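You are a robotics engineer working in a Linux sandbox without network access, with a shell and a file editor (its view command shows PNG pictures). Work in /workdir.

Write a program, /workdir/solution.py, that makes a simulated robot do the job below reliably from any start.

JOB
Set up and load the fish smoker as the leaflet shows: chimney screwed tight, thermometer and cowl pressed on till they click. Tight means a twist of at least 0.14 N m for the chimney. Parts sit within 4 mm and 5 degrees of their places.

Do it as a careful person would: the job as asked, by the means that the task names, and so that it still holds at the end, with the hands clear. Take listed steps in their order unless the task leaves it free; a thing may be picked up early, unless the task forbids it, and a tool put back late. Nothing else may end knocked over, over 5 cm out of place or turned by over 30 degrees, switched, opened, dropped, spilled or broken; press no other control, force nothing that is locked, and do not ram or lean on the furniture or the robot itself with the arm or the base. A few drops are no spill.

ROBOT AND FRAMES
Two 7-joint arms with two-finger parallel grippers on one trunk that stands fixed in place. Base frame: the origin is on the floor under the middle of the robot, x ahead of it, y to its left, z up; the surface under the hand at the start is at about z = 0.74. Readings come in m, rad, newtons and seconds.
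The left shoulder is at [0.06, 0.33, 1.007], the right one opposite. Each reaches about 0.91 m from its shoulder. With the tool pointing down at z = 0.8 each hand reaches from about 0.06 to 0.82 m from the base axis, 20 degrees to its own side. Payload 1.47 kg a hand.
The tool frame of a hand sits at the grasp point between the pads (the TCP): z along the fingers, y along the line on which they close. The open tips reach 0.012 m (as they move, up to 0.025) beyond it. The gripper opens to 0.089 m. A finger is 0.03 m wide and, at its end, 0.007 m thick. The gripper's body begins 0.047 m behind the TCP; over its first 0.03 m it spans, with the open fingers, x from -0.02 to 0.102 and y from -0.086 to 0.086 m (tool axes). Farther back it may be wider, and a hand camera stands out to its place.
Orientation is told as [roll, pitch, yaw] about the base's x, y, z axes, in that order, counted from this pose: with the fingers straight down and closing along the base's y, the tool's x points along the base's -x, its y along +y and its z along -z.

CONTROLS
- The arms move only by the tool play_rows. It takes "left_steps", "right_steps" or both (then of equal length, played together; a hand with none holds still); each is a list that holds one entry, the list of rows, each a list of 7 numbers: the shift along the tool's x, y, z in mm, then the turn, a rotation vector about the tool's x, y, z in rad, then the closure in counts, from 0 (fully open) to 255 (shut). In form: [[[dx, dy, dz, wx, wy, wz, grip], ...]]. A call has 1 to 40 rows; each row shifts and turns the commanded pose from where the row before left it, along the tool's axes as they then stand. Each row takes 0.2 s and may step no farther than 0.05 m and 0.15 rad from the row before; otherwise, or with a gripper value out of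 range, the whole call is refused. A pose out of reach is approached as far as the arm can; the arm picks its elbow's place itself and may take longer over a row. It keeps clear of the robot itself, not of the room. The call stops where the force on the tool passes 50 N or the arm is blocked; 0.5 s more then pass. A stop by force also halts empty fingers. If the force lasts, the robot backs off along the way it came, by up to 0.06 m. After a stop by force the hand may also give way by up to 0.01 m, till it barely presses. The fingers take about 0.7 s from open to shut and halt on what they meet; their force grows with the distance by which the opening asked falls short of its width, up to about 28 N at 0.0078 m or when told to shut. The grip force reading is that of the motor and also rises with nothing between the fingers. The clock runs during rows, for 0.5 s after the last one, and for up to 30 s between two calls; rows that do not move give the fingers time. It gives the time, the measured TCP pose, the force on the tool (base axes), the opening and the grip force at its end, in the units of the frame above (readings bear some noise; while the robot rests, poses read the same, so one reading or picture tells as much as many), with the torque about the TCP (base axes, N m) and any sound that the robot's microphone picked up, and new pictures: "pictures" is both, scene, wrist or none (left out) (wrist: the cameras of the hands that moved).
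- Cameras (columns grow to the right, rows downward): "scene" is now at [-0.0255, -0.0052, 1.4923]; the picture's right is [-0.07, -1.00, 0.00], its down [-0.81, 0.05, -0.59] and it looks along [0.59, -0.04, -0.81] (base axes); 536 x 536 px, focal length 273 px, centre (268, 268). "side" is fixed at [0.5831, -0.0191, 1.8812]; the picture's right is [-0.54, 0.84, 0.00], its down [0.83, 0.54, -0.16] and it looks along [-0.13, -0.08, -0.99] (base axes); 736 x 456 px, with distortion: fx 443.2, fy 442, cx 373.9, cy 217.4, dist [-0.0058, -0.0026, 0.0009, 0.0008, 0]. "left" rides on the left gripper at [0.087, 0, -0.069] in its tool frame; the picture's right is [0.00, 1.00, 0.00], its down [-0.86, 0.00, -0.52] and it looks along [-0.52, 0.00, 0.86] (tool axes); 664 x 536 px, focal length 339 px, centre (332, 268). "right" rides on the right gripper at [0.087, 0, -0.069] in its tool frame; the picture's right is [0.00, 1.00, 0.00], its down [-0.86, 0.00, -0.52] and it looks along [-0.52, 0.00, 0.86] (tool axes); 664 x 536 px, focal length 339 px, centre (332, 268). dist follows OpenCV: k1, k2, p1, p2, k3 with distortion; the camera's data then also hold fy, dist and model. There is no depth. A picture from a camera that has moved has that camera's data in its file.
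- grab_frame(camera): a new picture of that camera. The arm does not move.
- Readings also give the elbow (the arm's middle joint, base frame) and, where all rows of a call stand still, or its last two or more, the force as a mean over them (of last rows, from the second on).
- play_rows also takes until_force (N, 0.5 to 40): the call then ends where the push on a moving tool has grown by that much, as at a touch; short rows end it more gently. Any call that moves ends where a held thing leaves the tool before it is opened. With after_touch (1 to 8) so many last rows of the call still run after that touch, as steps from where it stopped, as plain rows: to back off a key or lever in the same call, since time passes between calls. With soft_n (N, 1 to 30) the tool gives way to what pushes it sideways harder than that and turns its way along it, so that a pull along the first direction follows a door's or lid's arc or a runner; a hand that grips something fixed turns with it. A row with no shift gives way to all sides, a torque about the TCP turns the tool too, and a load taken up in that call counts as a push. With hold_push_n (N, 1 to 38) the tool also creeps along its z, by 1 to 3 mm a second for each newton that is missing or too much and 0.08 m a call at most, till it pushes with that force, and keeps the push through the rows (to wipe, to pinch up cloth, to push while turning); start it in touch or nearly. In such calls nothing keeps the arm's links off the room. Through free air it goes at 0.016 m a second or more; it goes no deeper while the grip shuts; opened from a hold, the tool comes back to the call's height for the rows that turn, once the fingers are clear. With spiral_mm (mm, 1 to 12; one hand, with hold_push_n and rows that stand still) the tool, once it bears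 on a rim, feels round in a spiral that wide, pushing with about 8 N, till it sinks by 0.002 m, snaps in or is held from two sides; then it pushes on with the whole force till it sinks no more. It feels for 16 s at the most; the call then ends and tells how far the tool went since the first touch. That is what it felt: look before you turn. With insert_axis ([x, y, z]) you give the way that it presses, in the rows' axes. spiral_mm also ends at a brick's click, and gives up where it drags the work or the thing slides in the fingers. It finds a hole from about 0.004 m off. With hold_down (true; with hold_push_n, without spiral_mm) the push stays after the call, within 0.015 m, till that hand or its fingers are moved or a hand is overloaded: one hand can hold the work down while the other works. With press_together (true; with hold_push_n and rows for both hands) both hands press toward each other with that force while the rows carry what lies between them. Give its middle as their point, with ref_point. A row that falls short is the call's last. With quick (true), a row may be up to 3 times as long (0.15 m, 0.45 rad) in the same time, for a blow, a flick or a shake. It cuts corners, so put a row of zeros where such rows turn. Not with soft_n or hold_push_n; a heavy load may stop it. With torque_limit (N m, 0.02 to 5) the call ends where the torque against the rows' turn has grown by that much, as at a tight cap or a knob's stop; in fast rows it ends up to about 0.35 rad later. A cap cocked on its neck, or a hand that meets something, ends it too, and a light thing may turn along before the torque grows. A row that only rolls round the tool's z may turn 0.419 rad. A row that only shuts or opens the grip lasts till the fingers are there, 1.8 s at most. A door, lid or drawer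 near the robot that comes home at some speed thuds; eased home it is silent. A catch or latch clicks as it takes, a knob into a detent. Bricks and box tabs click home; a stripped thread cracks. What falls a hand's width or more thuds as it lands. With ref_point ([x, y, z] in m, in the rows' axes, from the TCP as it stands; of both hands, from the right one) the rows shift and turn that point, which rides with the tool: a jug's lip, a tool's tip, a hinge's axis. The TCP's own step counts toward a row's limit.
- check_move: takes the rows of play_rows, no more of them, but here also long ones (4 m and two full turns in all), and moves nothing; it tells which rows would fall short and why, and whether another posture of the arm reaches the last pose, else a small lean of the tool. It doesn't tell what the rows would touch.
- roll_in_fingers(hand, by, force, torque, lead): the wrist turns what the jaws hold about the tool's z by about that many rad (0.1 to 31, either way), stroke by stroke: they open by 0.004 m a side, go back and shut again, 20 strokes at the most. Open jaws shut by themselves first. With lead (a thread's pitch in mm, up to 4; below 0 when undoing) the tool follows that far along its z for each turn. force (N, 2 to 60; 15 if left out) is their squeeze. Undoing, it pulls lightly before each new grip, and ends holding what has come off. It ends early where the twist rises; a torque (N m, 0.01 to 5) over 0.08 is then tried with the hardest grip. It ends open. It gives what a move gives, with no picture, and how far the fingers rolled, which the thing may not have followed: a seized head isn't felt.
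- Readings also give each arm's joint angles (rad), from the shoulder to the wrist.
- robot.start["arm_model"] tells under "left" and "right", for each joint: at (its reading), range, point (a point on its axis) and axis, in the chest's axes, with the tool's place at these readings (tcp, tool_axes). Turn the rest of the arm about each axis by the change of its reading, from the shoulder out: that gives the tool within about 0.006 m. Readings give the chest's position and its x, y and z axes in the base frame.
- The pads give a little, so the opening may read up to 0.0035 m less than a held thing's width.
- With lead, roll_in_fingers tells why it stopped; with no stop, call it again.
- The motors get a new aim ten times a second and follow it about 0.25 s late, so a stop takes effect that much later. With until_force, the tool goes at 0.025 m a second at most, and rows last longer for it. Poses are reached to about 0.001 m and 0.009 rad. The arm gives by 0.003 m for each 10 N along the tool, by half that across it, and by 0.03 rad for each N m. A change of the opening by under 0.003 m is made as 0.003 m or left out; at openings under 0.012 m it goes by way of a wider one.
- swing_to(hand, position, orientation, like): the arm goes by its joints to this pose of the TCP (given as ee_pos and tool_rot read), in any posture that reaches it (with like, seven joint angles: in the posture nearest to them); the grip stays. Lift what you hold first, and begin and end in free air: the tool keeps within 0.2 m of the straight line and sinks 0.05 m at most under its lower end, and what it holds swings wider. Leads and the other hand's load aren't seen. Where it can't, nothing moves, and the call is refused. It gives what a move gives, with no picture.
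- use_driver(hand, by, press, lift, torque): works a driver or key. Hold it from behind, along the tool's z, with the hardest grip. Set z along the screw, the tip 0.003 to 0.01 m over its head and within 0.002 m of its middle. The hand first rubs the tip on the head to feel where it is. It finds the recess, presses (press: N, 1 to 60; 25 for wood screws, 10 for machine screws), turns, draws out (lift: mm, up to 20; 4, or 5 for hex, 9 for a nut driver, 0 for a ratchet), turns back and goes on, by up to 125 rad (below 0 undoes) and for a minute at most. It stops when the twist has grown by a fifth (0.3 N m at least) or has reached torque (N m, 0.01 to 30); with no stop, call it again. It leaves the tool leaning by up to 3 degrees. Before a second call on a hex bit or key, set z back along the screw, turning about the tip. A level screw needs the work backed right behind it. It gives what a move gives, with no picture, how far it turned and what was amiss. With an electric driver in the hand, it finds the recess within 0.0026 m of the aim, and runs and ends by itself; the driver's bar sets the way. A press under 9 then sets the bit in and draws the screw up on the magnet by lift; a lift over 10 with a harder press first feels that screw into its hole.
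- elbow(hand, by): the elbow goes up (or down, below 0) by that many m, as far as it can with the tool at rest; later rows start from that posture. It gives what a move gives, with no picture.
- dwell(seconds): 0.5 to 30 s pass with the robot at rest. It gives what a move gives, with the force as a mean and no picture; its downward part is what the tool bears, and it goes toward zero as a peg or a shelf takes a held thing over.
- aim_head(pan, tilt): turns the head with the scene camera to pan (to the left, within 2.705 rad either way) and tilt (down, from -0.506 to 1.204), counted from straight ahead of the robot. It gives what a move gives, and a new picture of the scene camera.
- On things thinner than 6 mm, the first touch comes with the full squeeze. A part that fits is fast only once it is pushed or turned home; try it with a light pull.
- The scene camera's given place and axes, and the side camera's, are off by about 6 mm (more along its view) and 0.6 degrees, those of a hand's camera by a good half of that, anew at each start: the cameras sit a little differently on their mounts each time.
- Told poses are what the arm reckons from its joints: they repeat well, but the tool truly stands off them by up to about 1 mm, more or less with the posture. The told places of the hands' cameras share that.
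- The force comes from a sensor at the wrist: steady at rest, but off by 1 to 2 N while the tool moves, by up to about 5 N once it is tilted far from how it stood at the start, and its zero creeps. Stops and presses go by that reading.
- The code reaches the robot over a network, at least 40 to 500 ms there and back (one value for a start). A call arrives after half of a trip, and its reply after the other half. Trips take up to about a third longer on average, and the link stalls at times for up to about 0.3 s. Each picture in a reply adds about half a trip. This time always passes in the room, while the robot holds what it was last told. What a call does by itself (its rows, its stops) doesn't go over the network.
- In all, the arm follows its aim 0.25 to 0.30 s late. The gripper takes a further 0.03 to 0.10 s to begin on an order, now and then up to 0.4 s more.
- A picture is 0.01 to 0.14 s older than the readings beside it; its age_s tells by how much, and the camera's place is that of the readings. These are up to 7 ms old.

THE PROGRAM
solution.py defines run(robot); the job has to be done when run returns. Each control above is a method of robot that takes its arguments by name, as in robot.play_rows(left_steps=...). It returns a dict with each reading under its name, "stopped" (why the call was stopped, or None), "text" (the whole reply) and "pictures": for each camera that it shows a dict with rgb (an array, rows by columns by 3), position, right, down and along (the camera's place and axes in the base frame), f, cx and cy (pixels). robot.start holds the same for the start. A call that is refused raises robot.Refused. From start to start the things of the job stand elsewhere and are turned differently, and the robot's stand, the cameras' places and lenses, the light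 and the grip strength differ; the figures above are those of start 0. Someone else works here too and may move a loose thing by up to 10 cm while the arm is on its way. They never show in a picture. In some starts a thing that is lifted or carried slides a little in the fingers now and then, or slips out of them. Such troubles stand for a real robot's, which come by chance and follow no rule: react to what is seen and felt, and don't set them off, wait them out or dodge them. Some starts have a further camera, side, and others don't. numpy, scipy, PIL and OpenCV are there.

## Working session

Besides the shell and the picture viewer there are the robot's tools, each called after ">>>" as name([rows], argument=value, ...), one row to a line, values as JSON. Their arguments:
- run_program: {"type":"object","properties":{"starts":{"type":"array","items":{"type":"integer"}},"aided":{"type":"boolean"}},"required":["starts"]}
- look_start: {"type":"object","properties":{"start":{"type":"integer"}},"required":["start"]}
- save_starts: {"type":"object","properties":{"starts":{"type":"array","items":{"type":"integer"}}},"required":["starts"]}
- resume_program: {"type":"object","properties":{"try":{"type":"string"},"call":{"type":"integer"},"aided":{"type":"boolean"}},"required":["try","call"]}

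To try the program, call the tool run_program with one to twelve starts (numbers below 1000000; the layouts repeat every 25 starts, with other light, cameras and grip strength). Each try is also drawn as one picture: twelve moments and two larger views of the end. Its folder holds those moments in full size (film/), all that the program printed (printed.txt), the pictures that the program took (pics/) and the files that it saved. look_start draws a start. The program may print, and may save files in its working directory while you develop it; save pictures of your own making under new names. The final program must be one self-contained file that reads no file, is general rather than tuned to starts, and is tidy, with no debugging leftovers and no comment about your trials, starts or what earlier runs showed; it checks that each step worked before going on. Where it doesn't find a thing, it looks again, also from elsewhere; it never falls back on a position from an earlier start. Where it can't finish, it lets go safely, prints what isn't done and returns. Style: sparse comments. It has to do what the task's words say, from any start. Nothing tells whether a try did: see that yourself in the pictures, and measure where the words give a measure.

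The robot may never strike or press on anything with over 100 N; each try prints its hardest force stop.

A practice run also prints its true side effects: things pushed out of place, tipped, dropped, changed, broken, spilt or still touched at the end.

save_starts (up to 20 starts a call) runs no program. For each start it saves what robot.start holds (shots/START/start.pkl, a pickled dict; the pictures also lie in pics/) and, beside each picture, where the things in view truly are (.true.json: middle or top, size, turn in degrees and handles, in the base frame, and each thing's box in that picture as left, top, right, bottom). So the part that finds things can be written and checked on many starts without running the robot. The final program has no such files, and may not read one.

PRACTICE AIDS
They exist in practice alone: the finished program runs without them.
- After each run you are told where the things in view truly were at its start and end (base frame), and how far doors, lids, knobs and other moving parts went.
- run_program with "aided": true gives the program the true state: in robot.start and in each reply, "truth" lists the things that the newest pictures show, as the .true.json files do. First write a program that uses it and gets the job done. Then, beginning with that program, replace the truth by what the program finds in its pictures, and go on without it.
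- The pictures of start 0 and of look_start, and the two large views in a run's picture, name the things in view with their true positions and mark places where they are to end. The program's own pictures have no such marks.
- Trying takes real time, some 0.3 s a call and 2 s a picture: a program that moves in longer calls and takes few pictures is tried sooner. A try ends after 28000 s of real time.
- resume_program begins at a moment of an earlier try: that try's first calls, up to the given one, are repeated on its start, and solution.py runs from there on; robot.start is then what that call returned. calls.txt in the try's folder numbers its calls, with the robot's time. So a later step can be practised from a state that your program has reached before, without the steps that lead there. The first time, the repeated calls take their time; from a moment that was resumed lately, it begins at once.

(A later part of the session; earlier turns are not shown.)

```bash
cd /workdir; cat src/30_gripper.py src/35_arm.py
```

```text
# ---------------------------------------------------------------- the gripper

MOUNT = frame((86.7, 0, -69.4), (-0.5166, 0, 0.8562), (-0.8562, 0, -0.5166))
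FINGER_EDGES = np.vstack([
    line((11, 54.85, 8), (11, 54.87, -5), 1.4), line((11, 55.9, -9), (11, 55.97, -27), 1.5),
    line((15.54, 47, 10.93), (15.54, 51.5, 10.93), 0.7), line((11, 44.35, 11.64), (-9, 44.38, 11.64), 1.5),
    line((-14.36, 44.34, 6), (-14.36, 44.34, -23), 1.5), line((12.2, 65.24, -39.8), (12.2, 62.08, -36.6), 0.55)])
FINGERS = Shape([FINGER_EDGES, FINGER_EDGES * [1, -1, 1, 1, -1, 1]], [block(1, 1, -200, -199)])


def find_mount(pictures):
    """Where the camera truly sits on the gripper, from the outline of the open fingers."""
    view = View({**pictures[0], "rgb": np.max([p["rgb"] for p in pictures], axis=0)}, MOUNT)
    T, _ = fit([view], FINGERS, np.eye(4), [6, 6, 15, 1, 1, 1], pivot=MOUNT)
    T, _ = fit([view], FINGERS, T, [1.5] * 6, pivot=MOUNT)
    return inv(T) @ MOUNT


def gripper_balls(opening):
    """Balls (x, y, z, radius) that fill the gripper and the wrist."""
    y, z = opening / 2, tip_reach(opening)
    elbow = np.array([np.interp(opening, (5, 36, 89), v) for v in ((47, 60, 78), (-40, -50, -68))])
    heel = np.array([y + 27, z - 60])
    finger = [(x, y + 4, z - 4, 4) for x in (-12.5, -6, 0, 6, 12.5)]
    finger += [(x, y + 5.5, z - back, 5.5) for x in (-11, 0, 11) for back in (12, 20, 28, 36)]
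    finger += [(x, *at, 8) for x in (-8, 8) for at in ((y + 11, z - 48), heel, (heel + elbow) / 2, elbow)]
    body = [(0, side, -72, 24) for side in (-28, 0, 28)] + [(4, side, -100, 32) for side in (-24, 24)]
    body += [(0, 0, -back, r) for back, r in ((135, 46), (170, 42), (205, 45), (247, 56))]
    body += [(-44, side, -back, 17) for side in (-8, 8) for back in (98, 116)] + [(93, 0, -86, 24), (62, 0, -110, 16)]
    return np.vstack([finger, np.array(finger) * [1, -1, 1, 1], body])


class Balls(Shape):
    def __init__(self, balls):
        self.balls = balls
        self.bounds = (balls[:, :3] - balls[:, 3:]).min(0), (balls[:, :3] + balls[:, 3:]).max(0)

    def hides(self, points, eye):
        way = (eye - points)[:, None]
        out = self.balls[:, :3] - points[:, None]
        t = np.clip((out * way).sum(2) / (way * way).sum(2), 0, 1)
        return (norm(out - t[..., None] * way, axis=2) < self.balls[:, 3] + 1).any(1)

    def distance(self, points):
        return (norm(points[..., None, :] - self.balls[:, :3], axis=-1) - self.balls[:, 3]).min(-1)


def free_pixels(picture, mount, opening):
    free = np.ones(picture["rgb"].shape[:2], np.uint8)
    balls = gripper_balls(opening)[:50]
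    for (x, y, z), r in zip(apply(inv(mount), balls[:, :3]), balls[:, 3]):
        if z > 2 * r:
            middle = (int(picture["cx"] + picture["f"] * x / z), int(picture["cy"] + picture["f"] * y / z))
            cv2.circle(free, middle, int(picture["f"] * (r + 1.5) / z), 0, -1)
    free[-36:] = 0
    return free


def clearance(poses, balls, things):
    """For each pose, how far the balls stay from the table and the things (shape, pose); big balls keep a margin."""
    poses = np.array(poses).reshape(-1, 4, 4)
    points = np.einsum("nij,bj->nbi", poses[:, :3, :3], balls[:, :3]) + poses[:, None, :3, 3]
    room = points[..., 2] - TABLE
    for shape, T in things:
        local = apply(inv(T), points)
        near = norm(np.maximum(np.maximum(shape.bounds[0] - local, local - shape.bounds[1]), 0), axis=2) < balls[:, 3] + 25
        room[near] = np.minimum(room[near], shape.distance(local[near]))
    return (room - balls[:, 3] - np.clip(balls[:, 3] - 6, 0, 4)).min(1)

# ---------------------------------------------------------------- arms

class Chain:
    """Kinematics of one arm, for many poses at a time."""
    HOME = np.array([0, -0.2, 0, 2.0, 0, 1.3, 0])

    def __init__(self, model, chest):
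        self.at = np.array(model["at"])
        self.limits = np.array(model["range"])
        self.axes = unit(np.array(model["axis"]) @ chest[:3, :3].T)
        self.points = apply(chest, np.array(model["point"]) * 1000)
        self.tcp = chest @ frame(np.array(model["tcp"]) * 1000, model["tool_axes"][2], model["tool_axes"][1])
        self.shoulder = self.points[0]

    def forward(self, q):
        R, t = np.tile(np.eye(3), (len(q), 1, 1)), np.zeros((len(q), 3))
        axes, points = [], []
        for a, p, d in zip(self.axes, self.points, (q - self.at).T):
            axes.append(R @ a)
            points.append(R @ p + t)
            K = np.cross(np.eye(3), a)
            R = R @ (np.eye(3) + np.sin(d)[:, None, None] * K + (1 - np.cos(d))[:, None, None] * (K @ K))
            t = points[-1] - R @ p
        return R @ self.tcp[:3, :3], R @ self.tcp[:3, 3] + t, np.stack(axes, 1), np.stack(points, 1)

    def solve(self, poses):
        """Joint angles with the elbow up, and a cost that is infinite out of reach."""
        poses = np.array(poses).reshape(-1, 4, 4)
        q = np.tile(self.HOME, (len(poses), 1))
        out = poses[:, :3, 3] - 250 * poses[:, :3, 2] - self.shoulder
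        q[:, 0] = np.arctan2(out[:, 1], out[:, 0]) * self.axes[0, 2]
        R = self.forward(q)[0]
        twist = Rotation.from_matrix(R.transpose(0, 2, 1) @ poses[:, :3, :3]).as_quat()
        q[:, 6] = wrap(2 * np.arctan2(twist[:, 2], twist[:, 3])) * np.sign(self.axes[6] @ self.tcp[:3, 2])
        free = [0, 1, 3, 4, 5, 6]
        for _ in range(30):
            R, p, axes, points = self.forward(q)
            miss = np.c_[(poses[:, :3, 3] - p) / 300, rotvec(poses[:, :3, :3] @ R.transpose(0, 2, 1))]
            J = np.concatenate([np.cross(axes, p[:, None] - points) / 300, axes], 2)[:, free]
            step = np.linalg.solve(J @ J.transpose(0, 2, 1) + 1e-3 * np.eye(6), J @ miss[..., None])[..., 0]
            q[:, free] += step * np.minimum(1, 0.4 / (norm(step, axis=1, keepdims=True) + 1e-9))
            q[:, 3] = np.maximum(q[:, 3], 0.45)
        q[:, 6] = wrap(q[:, 6])
        room = np.minimum(q - self.limits[:, 0], self.limits[:, 1] - q).min(1)
        cost = (10 * np.maximum(1.2 - q[:, 3], 0) ** 2 + 3 * np.maximum(0.8 - room, 0)
                + 3 * np.maximum(0.55 - q[:, 5], 0) + 0.5 * np.maximum(np.abs(q[:, 4]) - 0.9, 0))
        bad = (norm(miss, axis=1) > 0.003) | (q[:, 3] < 0.56) | (room < 0.25) | (q[:, 5] < 0.08)
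        return q, np.where(bad, np.inf, cost)


class Hand:
    def __init__(self, robot, state, name):
        self.robot, self.state, self.name = robot, state, name
        chest = pose(np.array(state["chest position"]) * 1000, np.array(state["chest axes"]).T)
        self.chain = Chain(state["arm_model"][name], chest)
        self.side = 1 if name == "left" else -1
        self.rest = self.post = tool((300, self.side * 440, 1080), 0)
        self.grip, self.mount = 0, None
        self.load = self.origin = self.width = None

    def read(self, what):
        return np.array(self.state[f"{self.name}_{what}"])

    @property
    def pose(self):
        return pose(self.read("ee_pos") * 1000, Rotation.from_euler("xyz", self.read("tool_rot")).as_matrix() @ DOWN)

    @property
    def opening(self):
        return float(self.read("opening")) * 1000

    def call(self, control, **arguments):
        try:
            reply = getattr(self.robot, control)(**arguments)
        except self.robot.Refused as refusal:
            raise Trouble(f"{control} was refused: {refusal}") from refusal
        self.state.update(reply)
        self.state["sounds"] |= set(re.findall(r"\w+", str(reply.get("heard", ""))))
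        return reply["stopped"]

    def rows(self, goals, step=40.0, spin=0.14):
        rows, T = [], self.pose
        for goal in goals:
            way, turn = goal[:3, 3] - T[:3, 3], rotvec(inv(T) @ goal)
            n = int(max(1, np.ceil(norm(way) / step), np.ceil(norm(turn) / spin)))
            for i in range(n):
                R = (T @ pose(turn=turn * i / n))[:3, :3]
                rows.append([*map(float, R.T @ way / n), *map(float, turn / n), self.grip])
            T = goal
        return rows

    def still(self, n):
        return [[0, 0, 0, 0, 0, 0, self.grip] for _ in range(n)]

    def play(self, rows, **how):
        for i in range(0, len(rows), 40):
            if self.call("play_rows", pictures="none", **{self.name + "_steps": [rows[i:i + 40]]}, **how):
                return self.state["stopped"]

    def move(self, *goals, step=40.0):
        stopped = self.play(self.rows(goals, step) + self.still(2))
        if not stopped and norm(self.pose[:3, 3] - goals[-1][:3, 3]) > 2.5:
            stopped = self.play(self.rows(goals[-1:], step) + self.still(2))
        if stopped or norm(self.pose[:3, 3] - goals[-1][:3, 3]) > 5:
            raise Trouble(f"the {self.name} hand was held up: {stopped or 'out of reach'}")

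    def feel(self, goal, force, step, **how):
        """Goes toward the goal till it touches something; gives the way that is left."""
        self.play(self.rows([goal], step) + self.still(1), until_force=force, **how)
        return norm(goal[:3, 3] - self.pose[:3, 3])

    def open(self, width):
        self.grip = int(np.clip((88.9 - width) / 0.35, 0, 255))
        self.play(self.still(3))

    def shut(self):
        self.grip = 255
        self.play(self.still(4))

    def holds(self):
        return self.opening > max(self.width - 3, 1.5)

    def swing(self, T):
        self.call("swing_to", hand=self.name, position=(T[:3, 3] / 1000).tolist(), like=self.chain.solve(T)[0][0].tolist(),
                  orientation=Rotation.from_matrix(T[:3, :3] @ DOWN).as_euler("xyz").tolist())

    def twisted(self):
        """Whether the arm has drifted from the posture that the plans count on."""
        q = np.array([self.read("joint angles"), self.chain.solve(self.pose)[0][0]])
        elbows = self.chain.forward(q)[3][:, 3]
        return norm(elbows[0] - elbows[1]) > 110 or abs(q[0, 6] - q[1, 6]) > 1.5

    def picture(self):
        return self.robot.grab_frame(camera=self.name)["pictures"][self.name], self.pose

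    def view(self, picture, T):
        loads = [(self.load.shape, self.load.pose)] if self.load else []
        return View(picture, T @ self.mount, free_pixels(picture, self.mount, self.opening), loads)

    def look(self):
        return self.view(*self.picture())
```

```bash
cd /workdir; cat src/40_parts.py src/60_plan.py src/65_find.py
```

```text
# ---------------------------------------------------------------- the parts

def corners(a, b):
    return [(x * a, y * b) for x in (1, -1) for y in (1, -1)]


def rod_shape(fish):
    ends = [line((0, y, z), (1.8, y, z), 0.45) for y, z in ((66.9, 3.7), (66.9, -3.8), (10.4, 24.6), (10.8, 3.9))]
    ends += [line((2.2, 57.5, 3.7), (2.2, 66, 3.7), 1.6), line((2.2, 12, 3.7), (2.2, 19, 3.7), 2.3)]
    return Shape([oblong(2.85, 10.4, 24.6, 1, 2), uprights(2.85, 10.4, 6, 22, 3), mirrored(np.vstack(ends)),
                  *[oblong(5.2, 1.1, 4.6, 0.4, 1.2, (0, y)) for y in (55, -55)]],
                 [block(2.3, 67, -3.9, 3.8), block(2.9, 10.6, 0, 24.8), *fish,
                  *[block(5.3, 1.15, -4.8, 4.7, (0, y)) for y in (55, -55)]])


BOX = Shape([oblong(119, 79, 54.7, 2), oblong(107, 67, 45, 2, 8),
             *[oblong(30.3, 35.3, 14.7, 1, 4, (x, 0)) for x in (31, -31)],
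             mirrored(np.vstack([line((63, 36, 37.4), (75, 36, 37.4), 3), line((62, 37, 37.4), (62, 50, 37.4), 3),
                                 line((65, 56.2, 47), (80, 56.2, 47), 3), line((81, 40, 47), (81, 55, 47), 3)]))],
            [*walls(119, 79, 3, 0, 54.7), *walls(119, 79, 12, 0, 45), block(119, 79, 0, 7),
             *[block(9.5, 10.1, 0, 37.4, at) for at in corners(71.5, 46.1)]])
PAN = Shape([oblong(24.8, 29.7, 22, 4, 3), oblong(23.8, 28.7, 22, 4, 3), oblong(24.8, 29.7, 0.5, 4, 6)],
            [block(24.8, 29.7, 0, 22)], wood, grid((-15, 0, 15), (-20, 0, 20), [20]))
PLATE = Shape([oblong(74.8, 49.8, 8.2, 3, 4), oblong(72.2, 47.4, 2.9, 5), oblong(19.7, 2.85, 25.8, 0.5, 2),
               uprights(19.7, 2.85, 8, 25, 3)],
              [block(74.8, 49.8, 0, 2.7), *walls(74.8, 49.8, 1, 0, 8.2), block(19.7, 2.85, 0, 25.8)])
SLOTS = (-80, -48, -16, 16, 48, 80)
NOTCH = np.vstack([line((4.75, 58.3, 110), (4.75, 63, 110), 2), line((3.25, 58.3, 99), (3.25, 58.3, 106), 2),
                   line((0, 58.3, 99), (3, 58.3, 99)), line((5, 58.3, 110), (16, 58.3, 110))])
CHAMBER = Shape([oblong(113, 73, 135, 1, 4), oblong(110, 70, 135, 1, 8), oblong(110, 70, 0, 1, 5),
                 uprights(113, 73, 12, 133, 8), uprights(110, 70, 2, 85, 5),
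                 *[mirrored(NOTCH) + [x, 0, 0, 0, 0, 0] for x in SLOTS]],
                [*walls(113, 73, 3, 0, 135), *[block(110, 2.35, 89, 99, (0, y)) for y in (60.65, -60.65)],
                 *[block(7.5, 29.5, 100, 114, (x, 0)) for x in (120.5, -120.5)]])
SPRATS = rod_shape([block(8, 15, -80, 8, (0, y)) for y in (32, -32)])
SALMON = rod_shape([block(7, 13, -73, 7, (0, y)) for y in (34, -34)])
HOOKS = (np.arange(6) - 2.5) * 41
STAND = Shape([*[line((-124, y, 103.6), (124, y, 103.6)) for y in (58, 63, -58, -63)],
               oblong(141, 166, 12.3, 12, 8, (0, -85))],
              [*[block(124.6, 2.5, 84, 94, (0, y)) for y in (60.5, -60.5)],
               *[block(3, 6, 0, 98, at) for at in corners(121.6, 60.5)],
               *(np.array(walls(140, 165, 6, 0, 12.3)) - 85 * Y), block(140, 165, 0, 4, (0, -85))],
              black, grid(HOOKS, (-6, 6), [116]))
PORT, COLLAR = (-64, 0), (68, 0)
LID = Shape([oblong(115, 75, 8.6, 2), oblong(8.8, 34.8, 37.6, 2, 3), ring(7.9, 21.3, 24, PORT), ring(3.9, 21.3, 16, PORT),
             ring(12.3, 18.3, 36, COLLAR), ring(9.1, 17.3, 24, COLLAR)],
            [block(115, 75, 0, 8.6), block(8.7, 34.5, 24, 39), block(7, 7, 0, 21, PORT), block(10, 10, 0, 17, COLLAR)])
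BOARD = Shape([oblong(100, 30, 12, 3), ring(9, 46, 20, (-68, 0))], [block(100, 30, 0, 12), block(9, 9, 0, 46, (-68, 0))],
              wood, grid(range(-92, 93, 23), (-23, 23), [12]))
CHIMNEY = Round([(16.8, -26, -10), (14, -10, 12), (18, 12, 16), (14, 16, 26)],
                [(16.8, -26), (16.8, -10), (18, 12), (18, 16), (14, 26), (10, 26), (13.5, -26)],
                black, grid((-8, 8), (-8, 8), (-20, 0, 20)))
THERMOMETER = Round([(18.7, 8, 21.5), (2, -22, 8)], [(17.3, 8), (18.7, 9.3), (18.7, 20.5), (17.1, 22), (1.5, 22), (2, -22)],
                    steel, grid((-11, 0, 11), (-11, 0, 11), [15]))
COWL = Round([(18.7, -14.5, -2), (12, -2, 4), (21, 4, 7), (12, 7, 10), (4, 10, 13)],
             [(18.7, -14.5), (18.7, -2), (21, 4), (21, 7)], brass, grid((-11, 0, 11), (-11, 0, 11), (-8, 5)))


class Grip:
    """A tool pose in a part's frame. The pads' middle line meets the point `at`, `bite` from their tips."""

    def __init__(self, at, yaw, lean, width, bite, floor=-np.inf, cost=0.0):
        T = tool(at, rad(yaw), rad(lean))
        T[2, 3] = max(at[2], floor + bite * np.cos(rad(lean)) + 16 * abs(np.sin(rad(lean))))
        self.pose = T @ pose(Z * (bite - tip_reach(width)))
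        self.width, self.bite, self.cost = width, bite, cost


class Held:
    """The grip that a hand has on its load."""

    def __init__(self, hand):
        self.pose, self.width = inv(hand.load.local), hand.opening


def grips(at, yaws, leans, *shape, cost=0.0, **limits):
    return [Grip(at, yaw, lean, *shape, cost=cost + abs(lean) / 60 + (lean < 0) / 2, **limits) for yaw in yaws for lean in leans]


AROUND, LEANS = range(0, 360, 15), (0, 15, 25, 35, 45, 55, -15, -30)
PAN_GRIPS = (grips((0, 0, 17), (0, 180), LEANS[:3], 59.4, 6, floor=9.5)
             + grips((0, 0, 17), (90, 270), LEANS[:3], 49.6, 6, floor=9.5))
PLATE_GRIPS = grips((0, 0, 17), (0, 180), LEANS, 8, 9, floor=6)
CHAMBER_GRIPS = [g for y in (71.5, -71.5) for g in grips((0, y, 125), (0, 180), LEANS[:3], 3, 10, floor=114)]
ROD_GRIPS = grips((0, 0, 18), (90, 270), LEANS, 6, 7.5)
LID_GRIPS = grips((0, 0, 31), (90, 270), LEANS, 17.4, 12, floor=13)
CHIMNEY_GRIPS = grips((0, 0, 21), AROUND, (0,), 28, 4)
THERMOMETER_GRIPS = grips((0, 0, 15), AROUND, (0, 15, 30, 45, 60, -15, -30, -45), 38, 7)
COWL_GRIPS = grips((0, 0, 5.5), AROUND, (0, 15, 30, -15), 42, 10)
CHIMNEY_HOLDS = [Grip((0, 0, -18), yaw, lean, 33.6, bite, cost=(10 - bite) / 8)
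                 for yaw in AROUND for lean in range(75, 301, 15) for bite in (10, 5)]
THERMOMETER_HOLDS = [Grip((0, 0, z), yaw, lean, 4, 9, cost=-z / 20) for yaw in AROUND for lean in range(90, 271, 15)
                     for z in (-8, -12, -16) if z + 15.5 * abs(np.sin(rad(lean))) - 9 * np.cos(rad(lean)) < 4]
COWL_HOLDS = [Grip((0, 0, -12), yaw, lean, 37.4, 7) for yaw in AROUND for lean in range(90, 271, 15)]


class Part:
    """A thing of the job. Its pose is kept relative to what carries it: a hand, another part, or the table.
    It waits `floor` above the table, enters its seat from `rise` above it (or from there and one of the `slants`
    aside), is measured last at `near`, and has gone in when it rests less than `proud` above it."""

    def __init__(self, name, shape, grips=(), holds=(), turns=2, floor=0, rise=0, near=15, proud=3, slants=(),
                 spread=(8, 8, 3, 1, 1, 5)):
        self.name, self.shape, self.grips, self.holds = name, shape, grips, holds
        self.floor, self.rise, self.near, self.proud, self.slants, self.spread = floor, rise, near, proud, slants, spread
        self.round = isinstance(shape, Round)
        self.turns = [flat(0, 0, 0, 2 * np.pi * i / turns) for i in range(turns)]
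        self.on = self.local = self.base = self.place = None
        self.done, self.failed = False, []

    @property
    def pose(self):
        return self.local if self.on is None else self.on.pose @ self.local

    @property
    def seat(self):
        return self.place if self.base is None else self.base.pose @ self.place

    @contextlib.contextmanager
    def bound_for(self, T):
        """Lets a free place stand in for the seat."""
        kept, self.base, self.place = (self.base, self.place), None, T
        try:
            yield
        finally:
            self.base, self.place = kept

    def above(self, height, aside=0.0):
        return shifted(self.seat @ pose(aside * X), height * Z)

    def set(self, T, on):
        self.on, self.local = on, T if on is None else inv(on.pose) @ T

    def level(self):
        """Sets a seated part upright at its known height."""
        if self.base:
            self.base.level()
        self.set(flat(*self.pose[:2, 3], self.seat[2, 3] if self.base else TABLE, yaw_of(self.pose)), self.on)

    def balls(self, T):
        skin = self.shape.skin()
        return np.c_[apply(T, skin[:, :3]), skin[:, 3]]

    def misfit(self):
        """How far the part is from its seat, in mm and degrees."""
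        off = inv(self.seat) @ self.pose
        turn = angle(off[:3, 2], Z) if self.round else min(norm(rotvec(off @ T)) for T in self.turns)
        return norm(off[:3, 3]), np.degrees(turn)


# ---------------------------------------------------------------- planning

HOVER, CLEAR, GAP, RELEASE = 65.0, 42.0, 5.0, 3.0
CLUTTER = Shape([oblong(1000, 1000, 55)], [block(1000, 1000, 0, 55)]), pose(TABLE * Z)


def backed(poses, by):
    return poses @ pose(-Z * by)


def sweep(a, b, long_way, bend):
    """Poses from a to b, turning about the vertical the short or the long way, on a path bent aside."""
    whole = Rotation.from_matrix(b[:3, :3] @ a[:3, :3].T)
    spin = wrap(2 * np.arctan2(*whole.as_quat()[2:]))
    tilt = (Rotation.from_rotvec(-spin * Z) * whole).as_rotvec()
    spin -= long_way * np.copysign(2 * np.pi, spin)
    way = b[:3, 3] - a[:3, 3]
    n = 2 + int(max((norm(way) + 2 * norm(bend)) / 35, np.hypot(spin, norm(tilt)) / 0.135))
    return np.array([pose(a[:3, 3] + s * way + np.sin(np.pi * s) * bend, s * spin * Z) @ pose(turn=s * tilt)
                     @ pose(turn=a[:3, :3]) for s in np.linspace(0, 1, n)])


def route(chain, start, goal, balls, things):
    """A low, clear way: straight up, across above any small thing that is not known, straight down."""
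    inward = unit((chain.shoulder - (start[:3, 3] + goal[:3, 3]) / 2) * [1, 1, 0])
    for bend, long_way in itertools.product((0, 70, 150), (False, True)):
        for level in np.arange(min(goal[2, 3], 950), 1200, 15):
            a, b = [shifted(T, Z * max(0, level - T[2, 3])) for T in (start, goal)]
            path = sweep(a, b, long_way, bend * inward)
            if clearance(path, balls, [*things, CLUTTER]).min() > 10:
                if np.isfinite(chain.solve(path[1:])[1]).all():
                    return [*path, goal]
                break
    return None


def rate(chain, poses, widths, things, back, margin=0.0):
    """The cost of working at each pose, infinite where it is out of reach, or blocked on the way back or up."""
    room = np.full(len(poses), np.inf)
    ways = [(by, 0) for by in (0, 15, 30) if by < back] + list(itertools.product({0, back}, (0, 12, 25, 45, 70, 100, 140)))
    for width, (by, up) in itertools.product(set(widths), ways):
        mine = (np.array(widths) == width) & (room > margin)
        if mine.any():
            room[mine] = np.minimum(room[mine], clearance(shifted(backed(poses[mine], by), up * Z), gripper_balls(width), things))
    cost, free = np.full(len(poses), np.inf), room > margin
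    if free.any():
        reach = chain.solve(np.vstack([poses[free], backed(poses[free], back)]))[1].reshape(2, -1).mean(0)
        cost[free] = 5 / (room[free] + 0.5) + reach
    return cost


# ---------------------------------------------------------------- finding

FOUND = 0.33


def likeness(views, shape, T, score):
    return score + (0.3 * (tint(views, shape.colour, apply(T, shape.marks)) - 0.5) if shape.colour else 0)


def best_fit(views, shape, T, spreads, others, pivot=np.eye(4)):
    """Fits within each spread in turn; a wider one counts only where it fits clearly better."""
    fits = [fit(views, shape, T, spread, others, pivot) for spread in spreads]
    return max(fits, key=lambda found: found[1] + 0.06 * (found is fits[0]))


def find_upright(atlas, part, level, twins):
    """The best pose of a part that stands on the level, away from its twins, and how well it fits."""
    guesses = atlas.guess_upright(part.shape, level, 4 + len(twins)) + ([] if part.local is None else [part.pose])
    guesses = [T for T in guesses if all(norm(T[:2, 3] - twin[:2, 3]) > 35 for twin in twins)]
    if len(part.turns) == 1:
        guesses += [T @ flat(0, 0, 0, np.pi) for T in guesses]
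    fits = [fit(atlas.views, part.shape, T, part.spread) for T in guesses]
    return max([(T, likeness(atlas.views, part.shape, T, score)) for T, score in fits], key=second, default=(None, 0))


def find_round(views, part, centre, things):
    """The best pose of a turned part that lies near the centre and rests on something, and how well it fits."""
    def judged(T, spread):
        T, score = fit(views, part.shape, T, spread, things)
        room = clearance(T, part.balls(np.eye(4)), things)[0]
        return T, likeness(views, part.shape, T, score) - 0.02 * max(0, abs(room) - 4)

    fits = [judged(T, (4, 4, 4, 12, 12, 0)) for T in guess_round(views, part.shape, centre, (24, 24, 21), 6)]
    return max([judged(T, (2, 2, 2, 5, 5, 0)) for T, _ in sorted(fits, key=second)[-3:]], key=second)
```

```bash
cd /workdir; cat src/70_job.py
```

```text
# ---------------------------------------------------------------- the scene and the plans

class Scene:
    def __init__(self, robot):
        self.state = {"sounds": set(), **robot.start}
        self.hands = [Hand(robot, self.state, name) for name in ("left", "right")]
        self.box = Part("fire box", BOX)
        self.stand, self.board = Part("rod stand", STAND, turns=1), Part("board", BOARD, turns=1)
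        self.pans = [Part("wood chip pan", PAN, PAN_GRIPS, floor=4, rise=60) for _ in range(2)]
        self.plate = Part("drip plate", PLATE, PLATE_GRIPS, floor=10, rise=35, spread=(8, 8, 8, 8, 8, 5))
        self.chamber = Part("smoke chamber", CHAMBER, CHAMBER_GRIPS, floor=4, rise=45)
        rod = dict(rise=125, proud=5, slants=(45, -45, 90, -90), spread=(7, 7, 1.5, 0.3, 2, 3))
        self.sprats = [Part("sprat rod", SPRATS, ROD_GRIPS, **rod) for _ in range(4)]
        self.salmon = [Part("salmon rod", SALMON, ROD_GRIPS, **rod) for _ in range(2)]
        self.lid = Part("smoker lid", LID, LID_GRIPS, turns=1, floor=4, rise=50)
        fitting = dict(turns=12, spread=(5, 5, 4, 8, 8, 0))
        self.chimney = Part("chimney", CHIMNEY, CHIMNEY_GRIPS, CHIMNEY_HOLDS, rise=45, near=20, proud=8, **fitting)
        self.thermometer = Part("thermometer", THERMOMETER, THERMOMETER_GRIPS, THERMOMETER_HOLDS, rise=60, near=38, proud=24, **fitting)
        self.cowl = Part("chimney cowl", COWL, COWL_GRIPS, COWL_HOLDS, rise=40, near=18, proud=9, **fitting)
        self.parts = [self.box, self.stand, self.board, *self.pans, self.plate, self.chamber, *self.sprats,
                      *self.salmon, self.lid, self.chimney, self.thermometer, self.cowl]
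        self.fences = []

    def other(self, hand):
        return self.hands[hand is self.hands[0]]

    def things(self, *but):
        return [(p.shape, p.pose) for p in self.parts if p.local is not None and p not in but]

    def obstacles(self, *but):
        return self.things(*but) + self.fences

    def locate(self, atlas, part):
        """Searches the overview for a part that stands upright; tells whether it was found."""
        twins = [p.pose for p in self.parts if p.shape is part.shape and p is not part and p.local is not None]
        T, score = find_upright(atlas, part, part.seat[2, 3] if part.done else TABLE + part.floor, twins)
        self.log("locate", part, atlas.views, T, score)
        if score < FOUND:
            return False
        if part.local is not None:
            if (part.done or len(part.turns) == 2) and T[:3, 0] @ part.pose[:3, 0] < 0:
                T = T @ flat(0, 0, 0, np.pi)
            if norm(T[:3, 3] - part.pose[:3, 3]) < 5 and angle(T[:3, 0], part.pose[:3, 0]) < rad(2):
                return True
        if part.done:
            part, T = self.box, T @ inv(part.pose) @ self.box.pose
        part.set(T if part.grips else flat(*T[:2, 3], TABLE, yaw_of(T)), None)
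        return True

    def patches(self, atlas, part):
        """Places round the board at which the colour of a fitting shows, the likeliest first."""
        places = np.dstack([atlas.places, np.full(atlas.places.shape[:2], TABLE)])
        x, y = np.moveaxis(atlas.places - self.board.pose[:2, 3], 2, 0)
        allowed = (x > -130) & (x < 300) & (np.abs(y) < 330) & (BOX.distance(apply(inv(self.box.pose), places)) > 5)
        centres = atlas.blobs(part.shape.colour, TABLE + 25, allowed, 5)
        rated = [(find_round(atlas.views, part, centre, self.things(part))[1], centre) for centre in centres]
        return [centre for score, centre in sorted(rated, key=first, reverse=True)[:3] if score > 0.15]

    def hang_rods(self, views):
        """The rods hang on the stand's hooks; those with the orange fish carry the salmon."""
        hooks = [self.stand.pose @ flat(x, 0, 98) for x in HOOKS]
        hooks.sort(key=lambda T: tint(views, orange, apply(T, grid((-5, 5), (-40, -28, 28, 40), (0, -20)))))
        for rod, T in zip(self.sprats + self.salmon, hooks):
            rod.set(T, self.stand)

    def fence_off(self):
        """The leaflet leans behind the fire box, and a wall stands to the right of the table."""
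        x, y = self.box.pose[:2, 3]
        self.fences = [(Shape([oblong(100, 330, 290)], [block(100, 330, -50, 290, (100, 0))]), pose((x + 125, y, TABLE), 0.42 * Y)),
                       (Shape([oblong(900, 100, 900)], [block(900, 100, 0, 900)]), pose((x, y - 650, TABLE)))]

    def way(self, hand, start, goal, opening, load=None, held=None):
        other = self.other(hand)
        balls = np.vstack([gripper_balls(opening), load.balls(held)]) if load else gripper_balls(opening)
        return route(hand.chain, start, goal, balls, self.obstacles(load) + [(Balls(gripper_balls(89)), other.post)])

    def picks(self, hand, part, grips):
        """The grips that this hand can take, cheapest first."""
        poses = np.array([part.pose @ g.pose for g in grips])
        cost = np.array([g.cost for g in grips]) + np.where(poses[:, 2, 2] < -0.45, 0, np.inf)
        for name, T in part.failed:
            cost += 3 * (name == hand.name) * np.maximum(1 - norm(rotvec(inv(T) @ poses), axis=1) / 0.6, 0)
        free = np.flatnonzero(np.isfinite(cost))
        if len(free):
            widths = [grips[i].width + 2 * GAP for i in free]
            cost[free] += rate(hand.chain, poses[free], widths, self.obstacles(part), HOVER)
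        return [(cost[i], grips[i]) for i in np.argsort(cost) if np.isfinite(cost[i])]

    def slants(self, part):
        """The ways by which the part slides into its seat freely."""
        skin, things = part.balls(np.eye(4)), self.things(part)
        return [0] + [x for x in part.slants if clearance(
            [part.above(part.near + s * (part.rise - part.near), s * x) for s in np.linspace(0, 1, 12)], skin, things).min() > 0.5]

    def puts(self, hand, part, grips):
        """The ways to seat the part with these grips: cost, grip, turn in the seat, and slant."""
        ways = list(itertools.product(grips, part.turns))
        poses = np.array([part.seat @ turn @ grip.pose for grip, turn in ways])
        cost = rate(hand.chain, poses, [grip.width + 2 * RELEASE for grip, _ in ways], self.obstacles(part), CLEAR)
        slants = self.slants(part)
        ways = [(c + 0.7 * bool(x), grip, turn, x) for c, (grip, turn) in zip(cost, ways) if np.isfinite(c) for x in slants]
        reach = hand.chain.solve([part.above(part.rise, x) @ turn @ grip.pose for _, grip, turn, x in ways])[1] if ways else []
        return sorted([(way[0] + c / 2, *way[1:]) for way, c in zip(ways, reach) if np.isfinite(c)], key=first)

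    def plan(self, part):
        """The cheapest way to take the part to its seat: cost, hand and grip."""
        options = []
        for hand in self.hands:
            picks = {grip: cost for cost, grip in self.picks(hand, part, part.grips)[:24]}
            if picks:
                options += [(cost + picks[grip], hand, grip, part.above(part.rise, x) @ turn @ grip.pose)
                            for cost, grip, turn, x in self.puts(hand, part, picks)]
        for cost, hand, grip, goal in sorted(options, key=first)[:12]:
            if self.way(hand, part.pose @ grip.pose, goal, grip.width, part, inv(grip.pose)):
                return cost, hand, grip
        return np.inf, None, None

    def meeting(self, giver, part, held):
        """Where the other hand can take a turned part along its axis: the giver's pose and the taker's grip."""
        taker, things = self.other(giver), self.obstacles(part)
        grips = [g for g in part.grips if g.pose[2, 2] < -0.999]
        n, wide = len(grips), grips[0].width + 2 * GAP
        aloft, jaws = pose(2000 * Z), Balls(gripper_balls(part.holds[0].width + 2 * RELEASE))
        room = np.min([clearance([aloft @ backed(g.pose, b) for g in grips], gripper_balls(wide), [(jaws, aloft @ backed(held, a))])
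                       for a, b in ((0, 0), (0, 25), (20, 0), (40, 0))], 0)
        pair = np.where(room > 1, 6 / (np.maximum(room, 0) + 2), np.inf)[(np.arange(n) - np.arange(n)[:, None]) % n]
        spins = np.array([flat(0, 0, 0, 2 * np.pi * i / n) for i in range(n)])
        axes = [axis for axis in directions(70) if axis[2] > -0.05 and axis[1] * taker.side > 0.2]
        best = np.inf, None, None
        for spot in self.board.pose[:3, 3] * Y + [(400, 0, 900), (380, 0, 980), (440, 0, 1050)]:
            for T in [along(spot, axis) for axis in axes]:
                gives = rate(giver.chain, T @ spins @ held, [89] * n, things, CLEAR)
                if np.isfinite(gives).any():
                    takes = rate(taker.chain, T @ spins @ grips[0].pose, [wide] * n, things, HOVER)
                    cost = gives[:, None] + takes + pair
                    i, j = np.unravel_index(cost.argmin(), cost.shape)
                    best = min(best, (cost[i, j], T @ spins[i] @ held, grips[(j - i) % n]), key=first)
            if best[0] < 4:
                break
        return best

    def plan_handover(self, part):
        """The cheapest grip by which one hand can pass a turned part to the other: cost, hand and grip."""
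        options = [(cost + seat[0], hand, grip) for hand in self.hands
                   for seat in self.puts(self.other(hand), part, part.grips[:1])[:1]
                   for cost, grip in self.picks(hand, part, part.holds)[:8]]
        for cost, hand, grip in sorted(options, key=first):
            more, goal, _ = self.meeting(hand, part, grip.pose)
            if more < np.inf and self.way(hand, part.pose @ grip.pose, goal, grip.width, part, inv(grip.pose)):
                return cost + more + 3, hand, grip
        return np.inf, None, None

    def choose(self, part):
        direct = self.plan(part)
        return min(direct, self.plan_handover(part), key=first) if part.holds and direct[0] > 6 else direct

    def stopover(self, part):
        """A free place on the stand's tray by way of which the part can get to its seat."""
        stood, best = (part.pose, part.on), (np.inf, None)
        height = 4 - part.shape.bounds[0][2]
        for x, y, yaw in grid((90, 30, -30), (-115, -190), np.arange(4) * np.pi / 4):
            spot = self.stand.pose @ flat(x, y, height, yaw)
            if clearance(shifted(spot, 5 * Z), part.balls(np.eye(4)), self.things(part))[0] > 4.5:
                with part.bound_for(spot):
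                    cost = self.plan(part)[0]
                if cost < best[0]:
                    part.set(spot, None)
                    best = min(best, (cost + self.plan(part)[0], spot), key=first)
                    part.set(*stood)
        return best[1]

    def pressing(self, part):
        """A hand, and the pose at which its shut fingertips rest on the middle of the fitting."""
        top, options = apply(part.seat, Z * part.shape.bounds[1][2]), []
        for hand, lean in itertools.product(self.hands, (0, 15)):
            edge = 12 if lean and part is self.thermometer else 0
            poses = np.array([tool(top, yaw, rad(lean)) @ pose((edge, 0, -tip_reach(0))) for yaw in rad(AROUND)])
            cost = rate(hand.chain, poses, [0] * len(poses), self.obstacles(part), CLEAR) + lean / 4
            options += [(c + 0.3 * norm(rotvec(inv(T) @ hand.pose)) + norm(T - hand.pose) / 500, hand, T) for c, T in zip(cost, poses)]
        cost, hand, T = min(options, key=first)
        if cost == np.inf:
            raise Trouble(f"no hand can press on the {part.name}")
        return hand, T

    def viewpoints(self, point):
        """A hand, and poses from which it sees the point close up from three sides."""
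        options = []
        for hand, back in itertools.product(self.hands, (80, 120)):
            yaws, leans = rad(grid(range(0, 360, 20), (0, 20))).T
            poses = backed(np.array([tool(point, *turn) for turn in zip(yaws, leans)]), back)
            cost = rate(hand.chain, poses, [89] * len(poses), self.obstacles(), 0, 10) + leans + back / 40
            total, chosen = 0, []
            for _ in range(3):
                i = cost.argmin()
                total, chosen = total + min(cost[i], 20), chosen + [i] * int(cost[i] < np.inf)
                cost = cost + 4 * np.maximum(1.9 - np.abs(wrap(yaws - yaws[i])), 0)
            options.append((total, hand, poses[chosen]))
        return min(options, key=first)[1:]

    def share(self, parts, base, places):
        """Gives each part one of the places, and sorts them so that none stands in the way of a later one."""
        if len(parts) == 1:
            parts[0].base, parts[0].place = base, places[0]
            return parts
        costs = np.zeros((len(parts), len(places)))
        for (i, part), (j, place) in itertools.product(enumerate(parts), enumerate(places)):
            part.base, part.place = base, place
            costs[i, j] = min(self.plan(part)[0], 100)
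        for i, j in zip(*linear_sum_assignment(costs ** 2)):
            parts[i].place = places[j]
        stood = {part: (part.pose, part.on) for part in parts}

        def cost_as_last(last):
            for part in parts:
                part.set(*stood[part] if part is last else (part.seat, base))
            return self.plan(last)[0]

        order = sorted(parts, key=cost_as_last, reverse=True)
        for part in parts:
            part.set(*stood[part])
        return order
```

```bash
cd /workdir; cat src/80_work.py src/90_run.py
```

```text
# ---------------------------------------------------------------- picking and placing

SEATED = (4, 4, 1, 0.3, 0.3, 2)


class Worker(Scene):
    def travel(self, hand, goal):
        path = self.way(hand, hand.pose, goal, hand.opening, hand.load, hand.load and hand.load.local)
        if path is None:
            raise Trouble(f"the {hand.name} hand has no clear way")
        hand.move(*path)

    def park(self, hand):
        hand.post = hand.rest
        if norm(hand.pose - hand.rest) > 5:
            try:
                self.travel(hand, hand.rest)
            except Trouble:
                inward = unit((hand.chain.shoulder - hand.pose[:3, 3]) * [1, 1, 0])
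                up = shifted(hand.pose, Z * max(0, 1100 - hand.pose[2, 3]))
                hand.play(hand.rows([shifted(hand.pose, 40 * Z), shifted(up, 60 * inward)]))
        if norm(hand.pose - hand.rest) > 5 or hand.twisted():
            hand.swing(hand.rest)

    def use(self, hand):
        self.park(self.other(hand))
        if hand.twisted():
            self.park(hand)

    def overview(self, shift):
        views = []
        for hand, (outer, inner) in zip(self.hands, ((280, 20), (-450, -170))):
            self.park(self.other(hand))
            self.park(hand)
            hand.open(89)
            shots = []
            for x, y, z, lean in ((500, outer, 1150, 30), (500, inner, 1150, 30), (430, inner, 1050, 25)):
                self.travel(hand, tool(np.add((x, y, z), shift), 0, rad(lean)))
                shots.append(hand.picture())
            if hand.mount is None:
                hand.mount = find_mount([hand.robot.start["pictures"][hand.name], *map(first, shots)])
            views += [hand.view(*shot) for shot in shots]
        return views

    def survey(self, *fittings):
        """Finds the smoker, the parts that stand about and the fittings named; looks again for what does not show."""
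        top = [part for part in (self.box, self.plate, self.chamber, self.lid) if part.done][-1:] or [self.box]
        standing = [self.stand, self.board, *self.pans, self.plate, self.chamber, self.lid]
        wanted = top + [part for part in standing if not part.done] + list(fittings)
        for shift in ((0, 0, 0), (-50, 50, 20), (40, 30, -25)):
            atlas = Atlas(self.overview(shift))
            wanted = [part for part in wanted if not (self.seek if part.round else self.locate)(atlas, part)]
            if self.stand not in wanted and self.salmon[0].local is None:
                self.hang_rods(atlas.views)
            if not wanted:
                return
        raise Trouble(f"the {wanted[0].name} is nowhere to be seen")

    def seek(self, atlas, part):
        """Goes up close to patches of a fitting's colour till it is sure how the fitting lies."""
        known = [] if part.local is None else [part.pose[:3, 3]]
        best, part.local = (None, FOUND), None
        for centre in known + [c for c in self.patches(atlas, part) if all(norm(c - k) > 25 for k in known)]:
            hand, poses = self.viewpoints(centre)
            self.use(hand)
            views = self.tour(hand, poses)
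            found = find_round(views, part, centre, self.things())
            self.log("study", part, views, *found)
            best = max(best, found, key=second)
            if best[1] > 0.5:
                with contextlib.suppress(Trouble):
                    self.refit(self.board, views, (4, 4, 0.5, 0.2, 0.2, 1.5))
                break
        part.set(best[0], None)
        return part.local is not None

    def refit(self, part, views, *spreads):
        T, score = best_fit(views, part.shape, part.pose, spreads, self.things(part, *[h.load for h in self.hands]))
        self.log("fit", part, views, T, score)
        if score < FOUND:
            raise Trouble(f"the {part.name} is not where it was")
        part.set(T, part.on)

    def refit_held(self, hand, view):
        """Measures the load, which may have slid down or turned between the pads."""
        part = hand.load
        pads = frame(apply(hand.pose, Z * (tip_reach(hand.opening) - 8)), Z, hand.pose[:3, 1])
        if part.round:
            pads, spreads = hand.pose, [(2, 0.2, 2, 2, 4, 2), (5, 0.2, 7, 4, 12, 4)]
        else:
            roll = 4 if part is self.chamber else 0.3
            spreads = [(0.1, 0.05, 7, roll, 0.5, 0.3), (5, 0.15, 8, roll, 8, 0.4)]
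        T, score = best_fit([view], part.shape, part.pose, spreads, self.things(part), inv(part.pose) @ pads)
        self.log("held", part, [view], T, score)
        if score < FOUND:
            raise Trouble(f"the {part.name} does not sit in the fingers as it should")
        part.set(T, hand)

    def inspect(self, hand, part, stop, *spreads):
        """Measures the part from the stop and from a pose beside it, whichever is nearer first."""
        asides = np.array([shifted(stop @ pose(v), 15 * Z) for v in (40 * Y, -40 * Y, -40 * X, 40 * X)])
        cost = rate(hand.chain, asides, [hand.opening] * 4, self.obstacles(), 0, 6)
        stops = [asides[cost.argmin()]] * int(cost.min() < np.inf) + [stop]
        self.refit(part, self.tour(hand, stops[::-1] if norm(hand.pose - stop) < 5 else stops), *spreads)

    def tour(self, hand, stops):
        views = []
        for T in stops:
            if norm(hand.pose - T) > 1:
                self.travel(hand, T)
            views.append(hand.look())
        return views

    def grasp(self, hand, part, grip):
        goal = part.pose @ grip.pose
        hand.move(backed(goal, 40))
        short = hand.feel(goal, 6, 4)
        if short > max(2.5, grip.bite - 4):
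            part.failed.append((hand.name, goal))
            hand.move(backed(goal, HOVER))
            raise Trouble(f"the fingers met something at the {part.name}")
        if self.state["stopped"]:
            hand.move(backed(hand.pose, 1.5))
        short = (inv(hand.pose) @ goal)[2, 3]
        hand.shut()
        self.log("grip", part, hand, short)
        if not max(grip.width - 4.5, 1.5) < hand.opening < grip.width + 2.5:
            part.failed.append((hand.name, goal))
            hand.open(grip.width + 2 * GAP)
            hand.move(backed(goal, HOVER))
            raise Trouble(f"the fingers missed the {part.name}")
        hand.load, hand.origin, hand.width = part, (part.pose, part.on), hand.opening
        part.set(hand.pose @ pose(short * Z) @ inv(grip.pose), hand)

    def let_go(self, hand, on):
        part = hand.load
        if part.on is hand:
            part.set(part.pose, on)
        hand.open(hand.width + 2 * RELEASE + 2)
        hand.load = None
        hand.move(backed(hand.pose, CLEAR))

    def pick(self, part):
        """Takes the part up; gives the hand that can seat it, or None if there is none."""
        measured = None
        for _ in range(4):
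            _, hand, grip = self.choose(part)
            if hand is None:
                return None
            self.use(hand)
            hand.open(grip.width + 2 * GAP)
            hover = backed(part.pose @ grip.pose, HOVER)
            if measured is hand:
                self.travel(hand, hover)
                self.grasp(hand, part, grip)
                return self.hand_over(hand) if grip in part.holds else hand
            if part is self.lid and part.base:
                # The lid will hide the chamber from the hand that carries it.
                self.chamber.level()
                self.inspect(hand, self.chamber, backed(part.seat @ grip.pose, HOVER), SEATED)
            self.inspect(hand, part, hover, part.spread)
            measured = hand
        raise Trouble(f"no hand suits the {part.name}")

    def hand_over(self, giver):
        part, taker = giver.load, self.other(giver)
        _, goal, grip = self.meeting(giver, part, inv(part.local))
        if goal is None:
            raise Trouble(f"the hands cannot meet with the {part.name}")
        self.travel(giver, goal)
        giver.post = goal
        self.refit_held(giver, giver.look())
        taker.open(grip.width + 2 * GAP)
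        self.travel(taker, backed(part.pose @ grip.pose, HOVER))
        taker.move(backed(part.pose @ grip.pose, 35))
        view = taker.look()
        T, score = fit([view], part.shape, part.pose, (3, 3, 2, 2, 2, 0), [(Balls(gripper_balls(giver.opening)), giver.pose)])
        self.log("fit", part, [view], T, score)
        if score > FOUND:
            part.set(T, giver)
        self.grasp(taker, part, grip)
        taker.origin, taker.post = (pose(giver.origin[0][:3, 3] + 10 * Z), None), taker.pose
        self.let_go(giver, None)
        self.park(giver)
        taker.post = taker.rest
        return taker

    def measure(self, hand, views):
        """Measures the load and the part that takes it."""
        part = hand.load
        views.append(hand.look())
        self.refit_held(hand, views[-1])
        if part.base and part is not self.lid:
            part.base.level()
            self.refit(part.base, views, SEATED)

    def carry(self, hand):
        """Carries the load to the entry of its seat; gives its turn in the seat and the slant of the way in."""
        part = hand.load
        for _, _, turn, slant in self.puts(hand, part, [Held(hand)]):
            goal = part.above(part.rise, slant) @ turn @ inv(part.local)
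            path = self.way(hand, hand.pose, goal, hand.opening, part, part.local)
            if path:
                hand.move(*path)
                return turn, slant
        raise Trouble(f"the {part.name} has no way to its place")

    def lower(self, hand):
        """Takes the load to its seat and down till it rests; tries to either side where it catches on an edge."""
        part, views = hand.load, []
        turn, slant = self.carry(hand)
        self.measure(hand, views)
        hand.move(*[T @ turn @ inv(part.local) for T in (part.above(part.rise, slant), part.above(part.near))], step=20)
        for x, y in ((0, 0), (0, 0), (0, 2), (0, -2), (2, 0), (-2, 0)):
            self.measure(hand, views)
            aim, views = part.seat @ pose((x, y, 0)) @ turn @ inv(part.local), []
            hand.move(shifted(aim, (part.near - 2) * Z))
            hand.feel(shifted(aim, -6 * Z), 10 if part.round else 6, 1.2)
            self.log("down", part, hand, aim)
            if not hand.holds():
                raise Trouble(f"the {part.name} left the fingers")
            if hand.pose[2, 3] - aim[2, 3] < part.proud:
                return
            hand.move(shifted(aim, (part.near + 3) * Z))
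        raise Trouble(f"the {part.name} does not go down into its place")

    def set_down(self, hand, T, on):
        part = hand.load
        with part.bound_for(T):
            turn, _ = self.carry(hand)
            hand.move(part.above(part.near + 5) @ turn @ inv(part.local), step=20)
            hand.feel(part.above(-20) @ turn @ inv(part.local), 6, 1.5)
        self.let_go(hand, on)

    def empty(self, hand):
        """Stands the load where it came from, or failing that on whatever is below it."""
        hand.play(hand.still(4))
        if hand.holds():
            try:
                return self.set_down(hand, *hand.origin)
            except Trouble:
                if hand.load and hand.holds():
                    hand.feel(shifted(hand.pose, -350 * Z), 6, 4)
        if hand.load:
            self.let_go(hand, None)


# ---------------------------------------------------------------- the job

TWIST = 0.21


class Job(Worker):
    def screw(self, hand):
        """Runs the chimney down its thread, then turns on in small steps till the wrist bears the twist."""
        part = hand.load
        part.set(part.pose, part.base)
        for _ in range(3):
            if hand.call("roll_in_fingers", hand=hand.name, by=30, force=20, torque=TWIST, lead=2):
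                break
            self.log("roll", part, self.state["fingers rolled"], hand.pose[:3, 3])
        self.log("roll", part, self.state["fingers rolled"], hand.pose[:3, 3], self.state["stopped"])
        part.set(part.seat, part.base)
        idle = hand.read("wrist_torque")[2]
        hand.shut()
        for _ in range(45):
            hand.play([[0, 0, 0, 0, 0, 0.015, hand.grip]] + hand.still(2))
            self.log("twist", part, round(hand.read("wrist_torque")[2] - idle, 2))
            if hand.read("wrist_torque")[2] - idle > TWIST - 0.02:
                return
        raise Trouble("the chimney does not come tight")

    def press(self, part):
        """Presses on the fitting with the shut fingertips till it clicks; gives the hand that did it."""
        hand, goal = self.pressing(part)
        self.use(hand)
        hand.shut()
        self.travel(hand, shifted(goal, 28 * Z))
        for force in (30, 38):
            hand.feel(shifted(goal, -40 * Z), force, 1.5, soft_n=3)
            self.log("down", part, hand, goal)
            if self.state["sounds"] & {"snap", "click"}:
                break
        hand.move(shifted(goal, CLEAR * Z))
        if not self.state["sounds"] & {"snap", "click"}:
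            raise Trouble(f"the {part.name} does not click")
        part.set(part.seat, part.base)
        return hand

    def check(self, hand, part):
        if part.round:
            hand.open(60)
        self.inspect(hand, part, hand.pose, (2, 2, 1, 1, 1, 2), (5, 5, 10, 6, 6, 4))
        off, turned = part.misfit()
        self.log("misfit", part, part.misfit(), self.state['sounds'])
        if off > 4.5 or turned > 5:
            raise Trouble(f"the {part.name} sits {off:.1f} mm and {turned:.1f} degrees off")

    def fetch(self, part):
        """Takes the part up, by way of a stopover where no single grip gets it to its seat."""
        hand = self.pick(part)
        spot = None if hand else self.stopover(part)
        if spot is not None:
            with part.bound_for(spot):
                hand = self.pick(part)
            if hand:
                self.set_down(hand, spot, None)
                hand = self.pick(part)
        if hand is None:
            raise Trouble(f"no grip takes the {part.name} to its place")
        return hand

    def seat(self, part):
        hand = self.fetch(part)
        self.state["sounds"] = set()
        self.lower(hand)
        if part is self.chimney:
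            self.screw(hand)
        self.let_go(hand, part.base)
        if part in (self.thermometer, self.cowl):
            hand = self.press(part)
        self.check(hand, part)
        part.done = True

    def free_hands(self):
        for hand in self.hands:
            if hand.load:
                with contextlib.suppress(Trouble):
                    self.empty(hand)

    def deliver(self, part):
        for attempt in range(5):
            try:
                if attempt:
                    self.survey(*[part] * part.round)
                return self.seat(part)
            except Trouble as trouble:
                print(f"Trying again: {trouble}.")
                self.free_hands()
        raise Trouble(f"the {part.name} does not get into its place")

    def fit_in(self, parts, base, places):
        for part in self.share(parts, base, places):
            self.deliver(part)

    def assemble(self):
        self.survey()
        self.fence_off()
        self.fit_in(self.pans, self.box, [flat(x, 0, 9.5) for x in (31, -31)])
        self.fit_in([self.plate], self.box, [flat(0, 0, 38)])
        self.fit_in([self.chamber], self.box, [flat(0, 0, 45)])
        self.fit_in(self.sprats, self.chamber, [flat(SLOTS[i], 0, 103) for i in (0, 2, 3, 5)])
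        self.fit_in(self.salmon, self.chamber, [flat(SLOTS[i], 0, 103) for i in (1, 4)])
        collar_left = self.chamber.pose[:2, 0] @ (0.3, 1) > 0
        self.fit_in([self.lid], self.chamber, [flat(0, 0, 130, np.pi * collar_left)])
        self.survey(self.chimney, self.thermometer, self.cowl)
        self.fit_in([self.chimney], self.lid, [flat(*COLLAR, 35)])
        self.fit_in([self.thermometer], self.lid, [flat(*PORT, 13)])
        self.fit_in([self.cowl], self.chimney, [flat(0, 0, 30.5)])

    def run(self):
        try:
            self.assemble()
        except Trouble as trouble:
            print(f"Giving up: {trouble}.")
            self.free_hands()
        for hand in self.hands[::-1]:
            with contextlib.suppress(Trouble):
                self.park(hand)
        left = [part.name for part in self.parts[3:] if not part.done]
        print("Not done: " + ", ".join(left) if left else "The smoker is set up and loaded.")


def run(robot):
    Job(robot).run()
```

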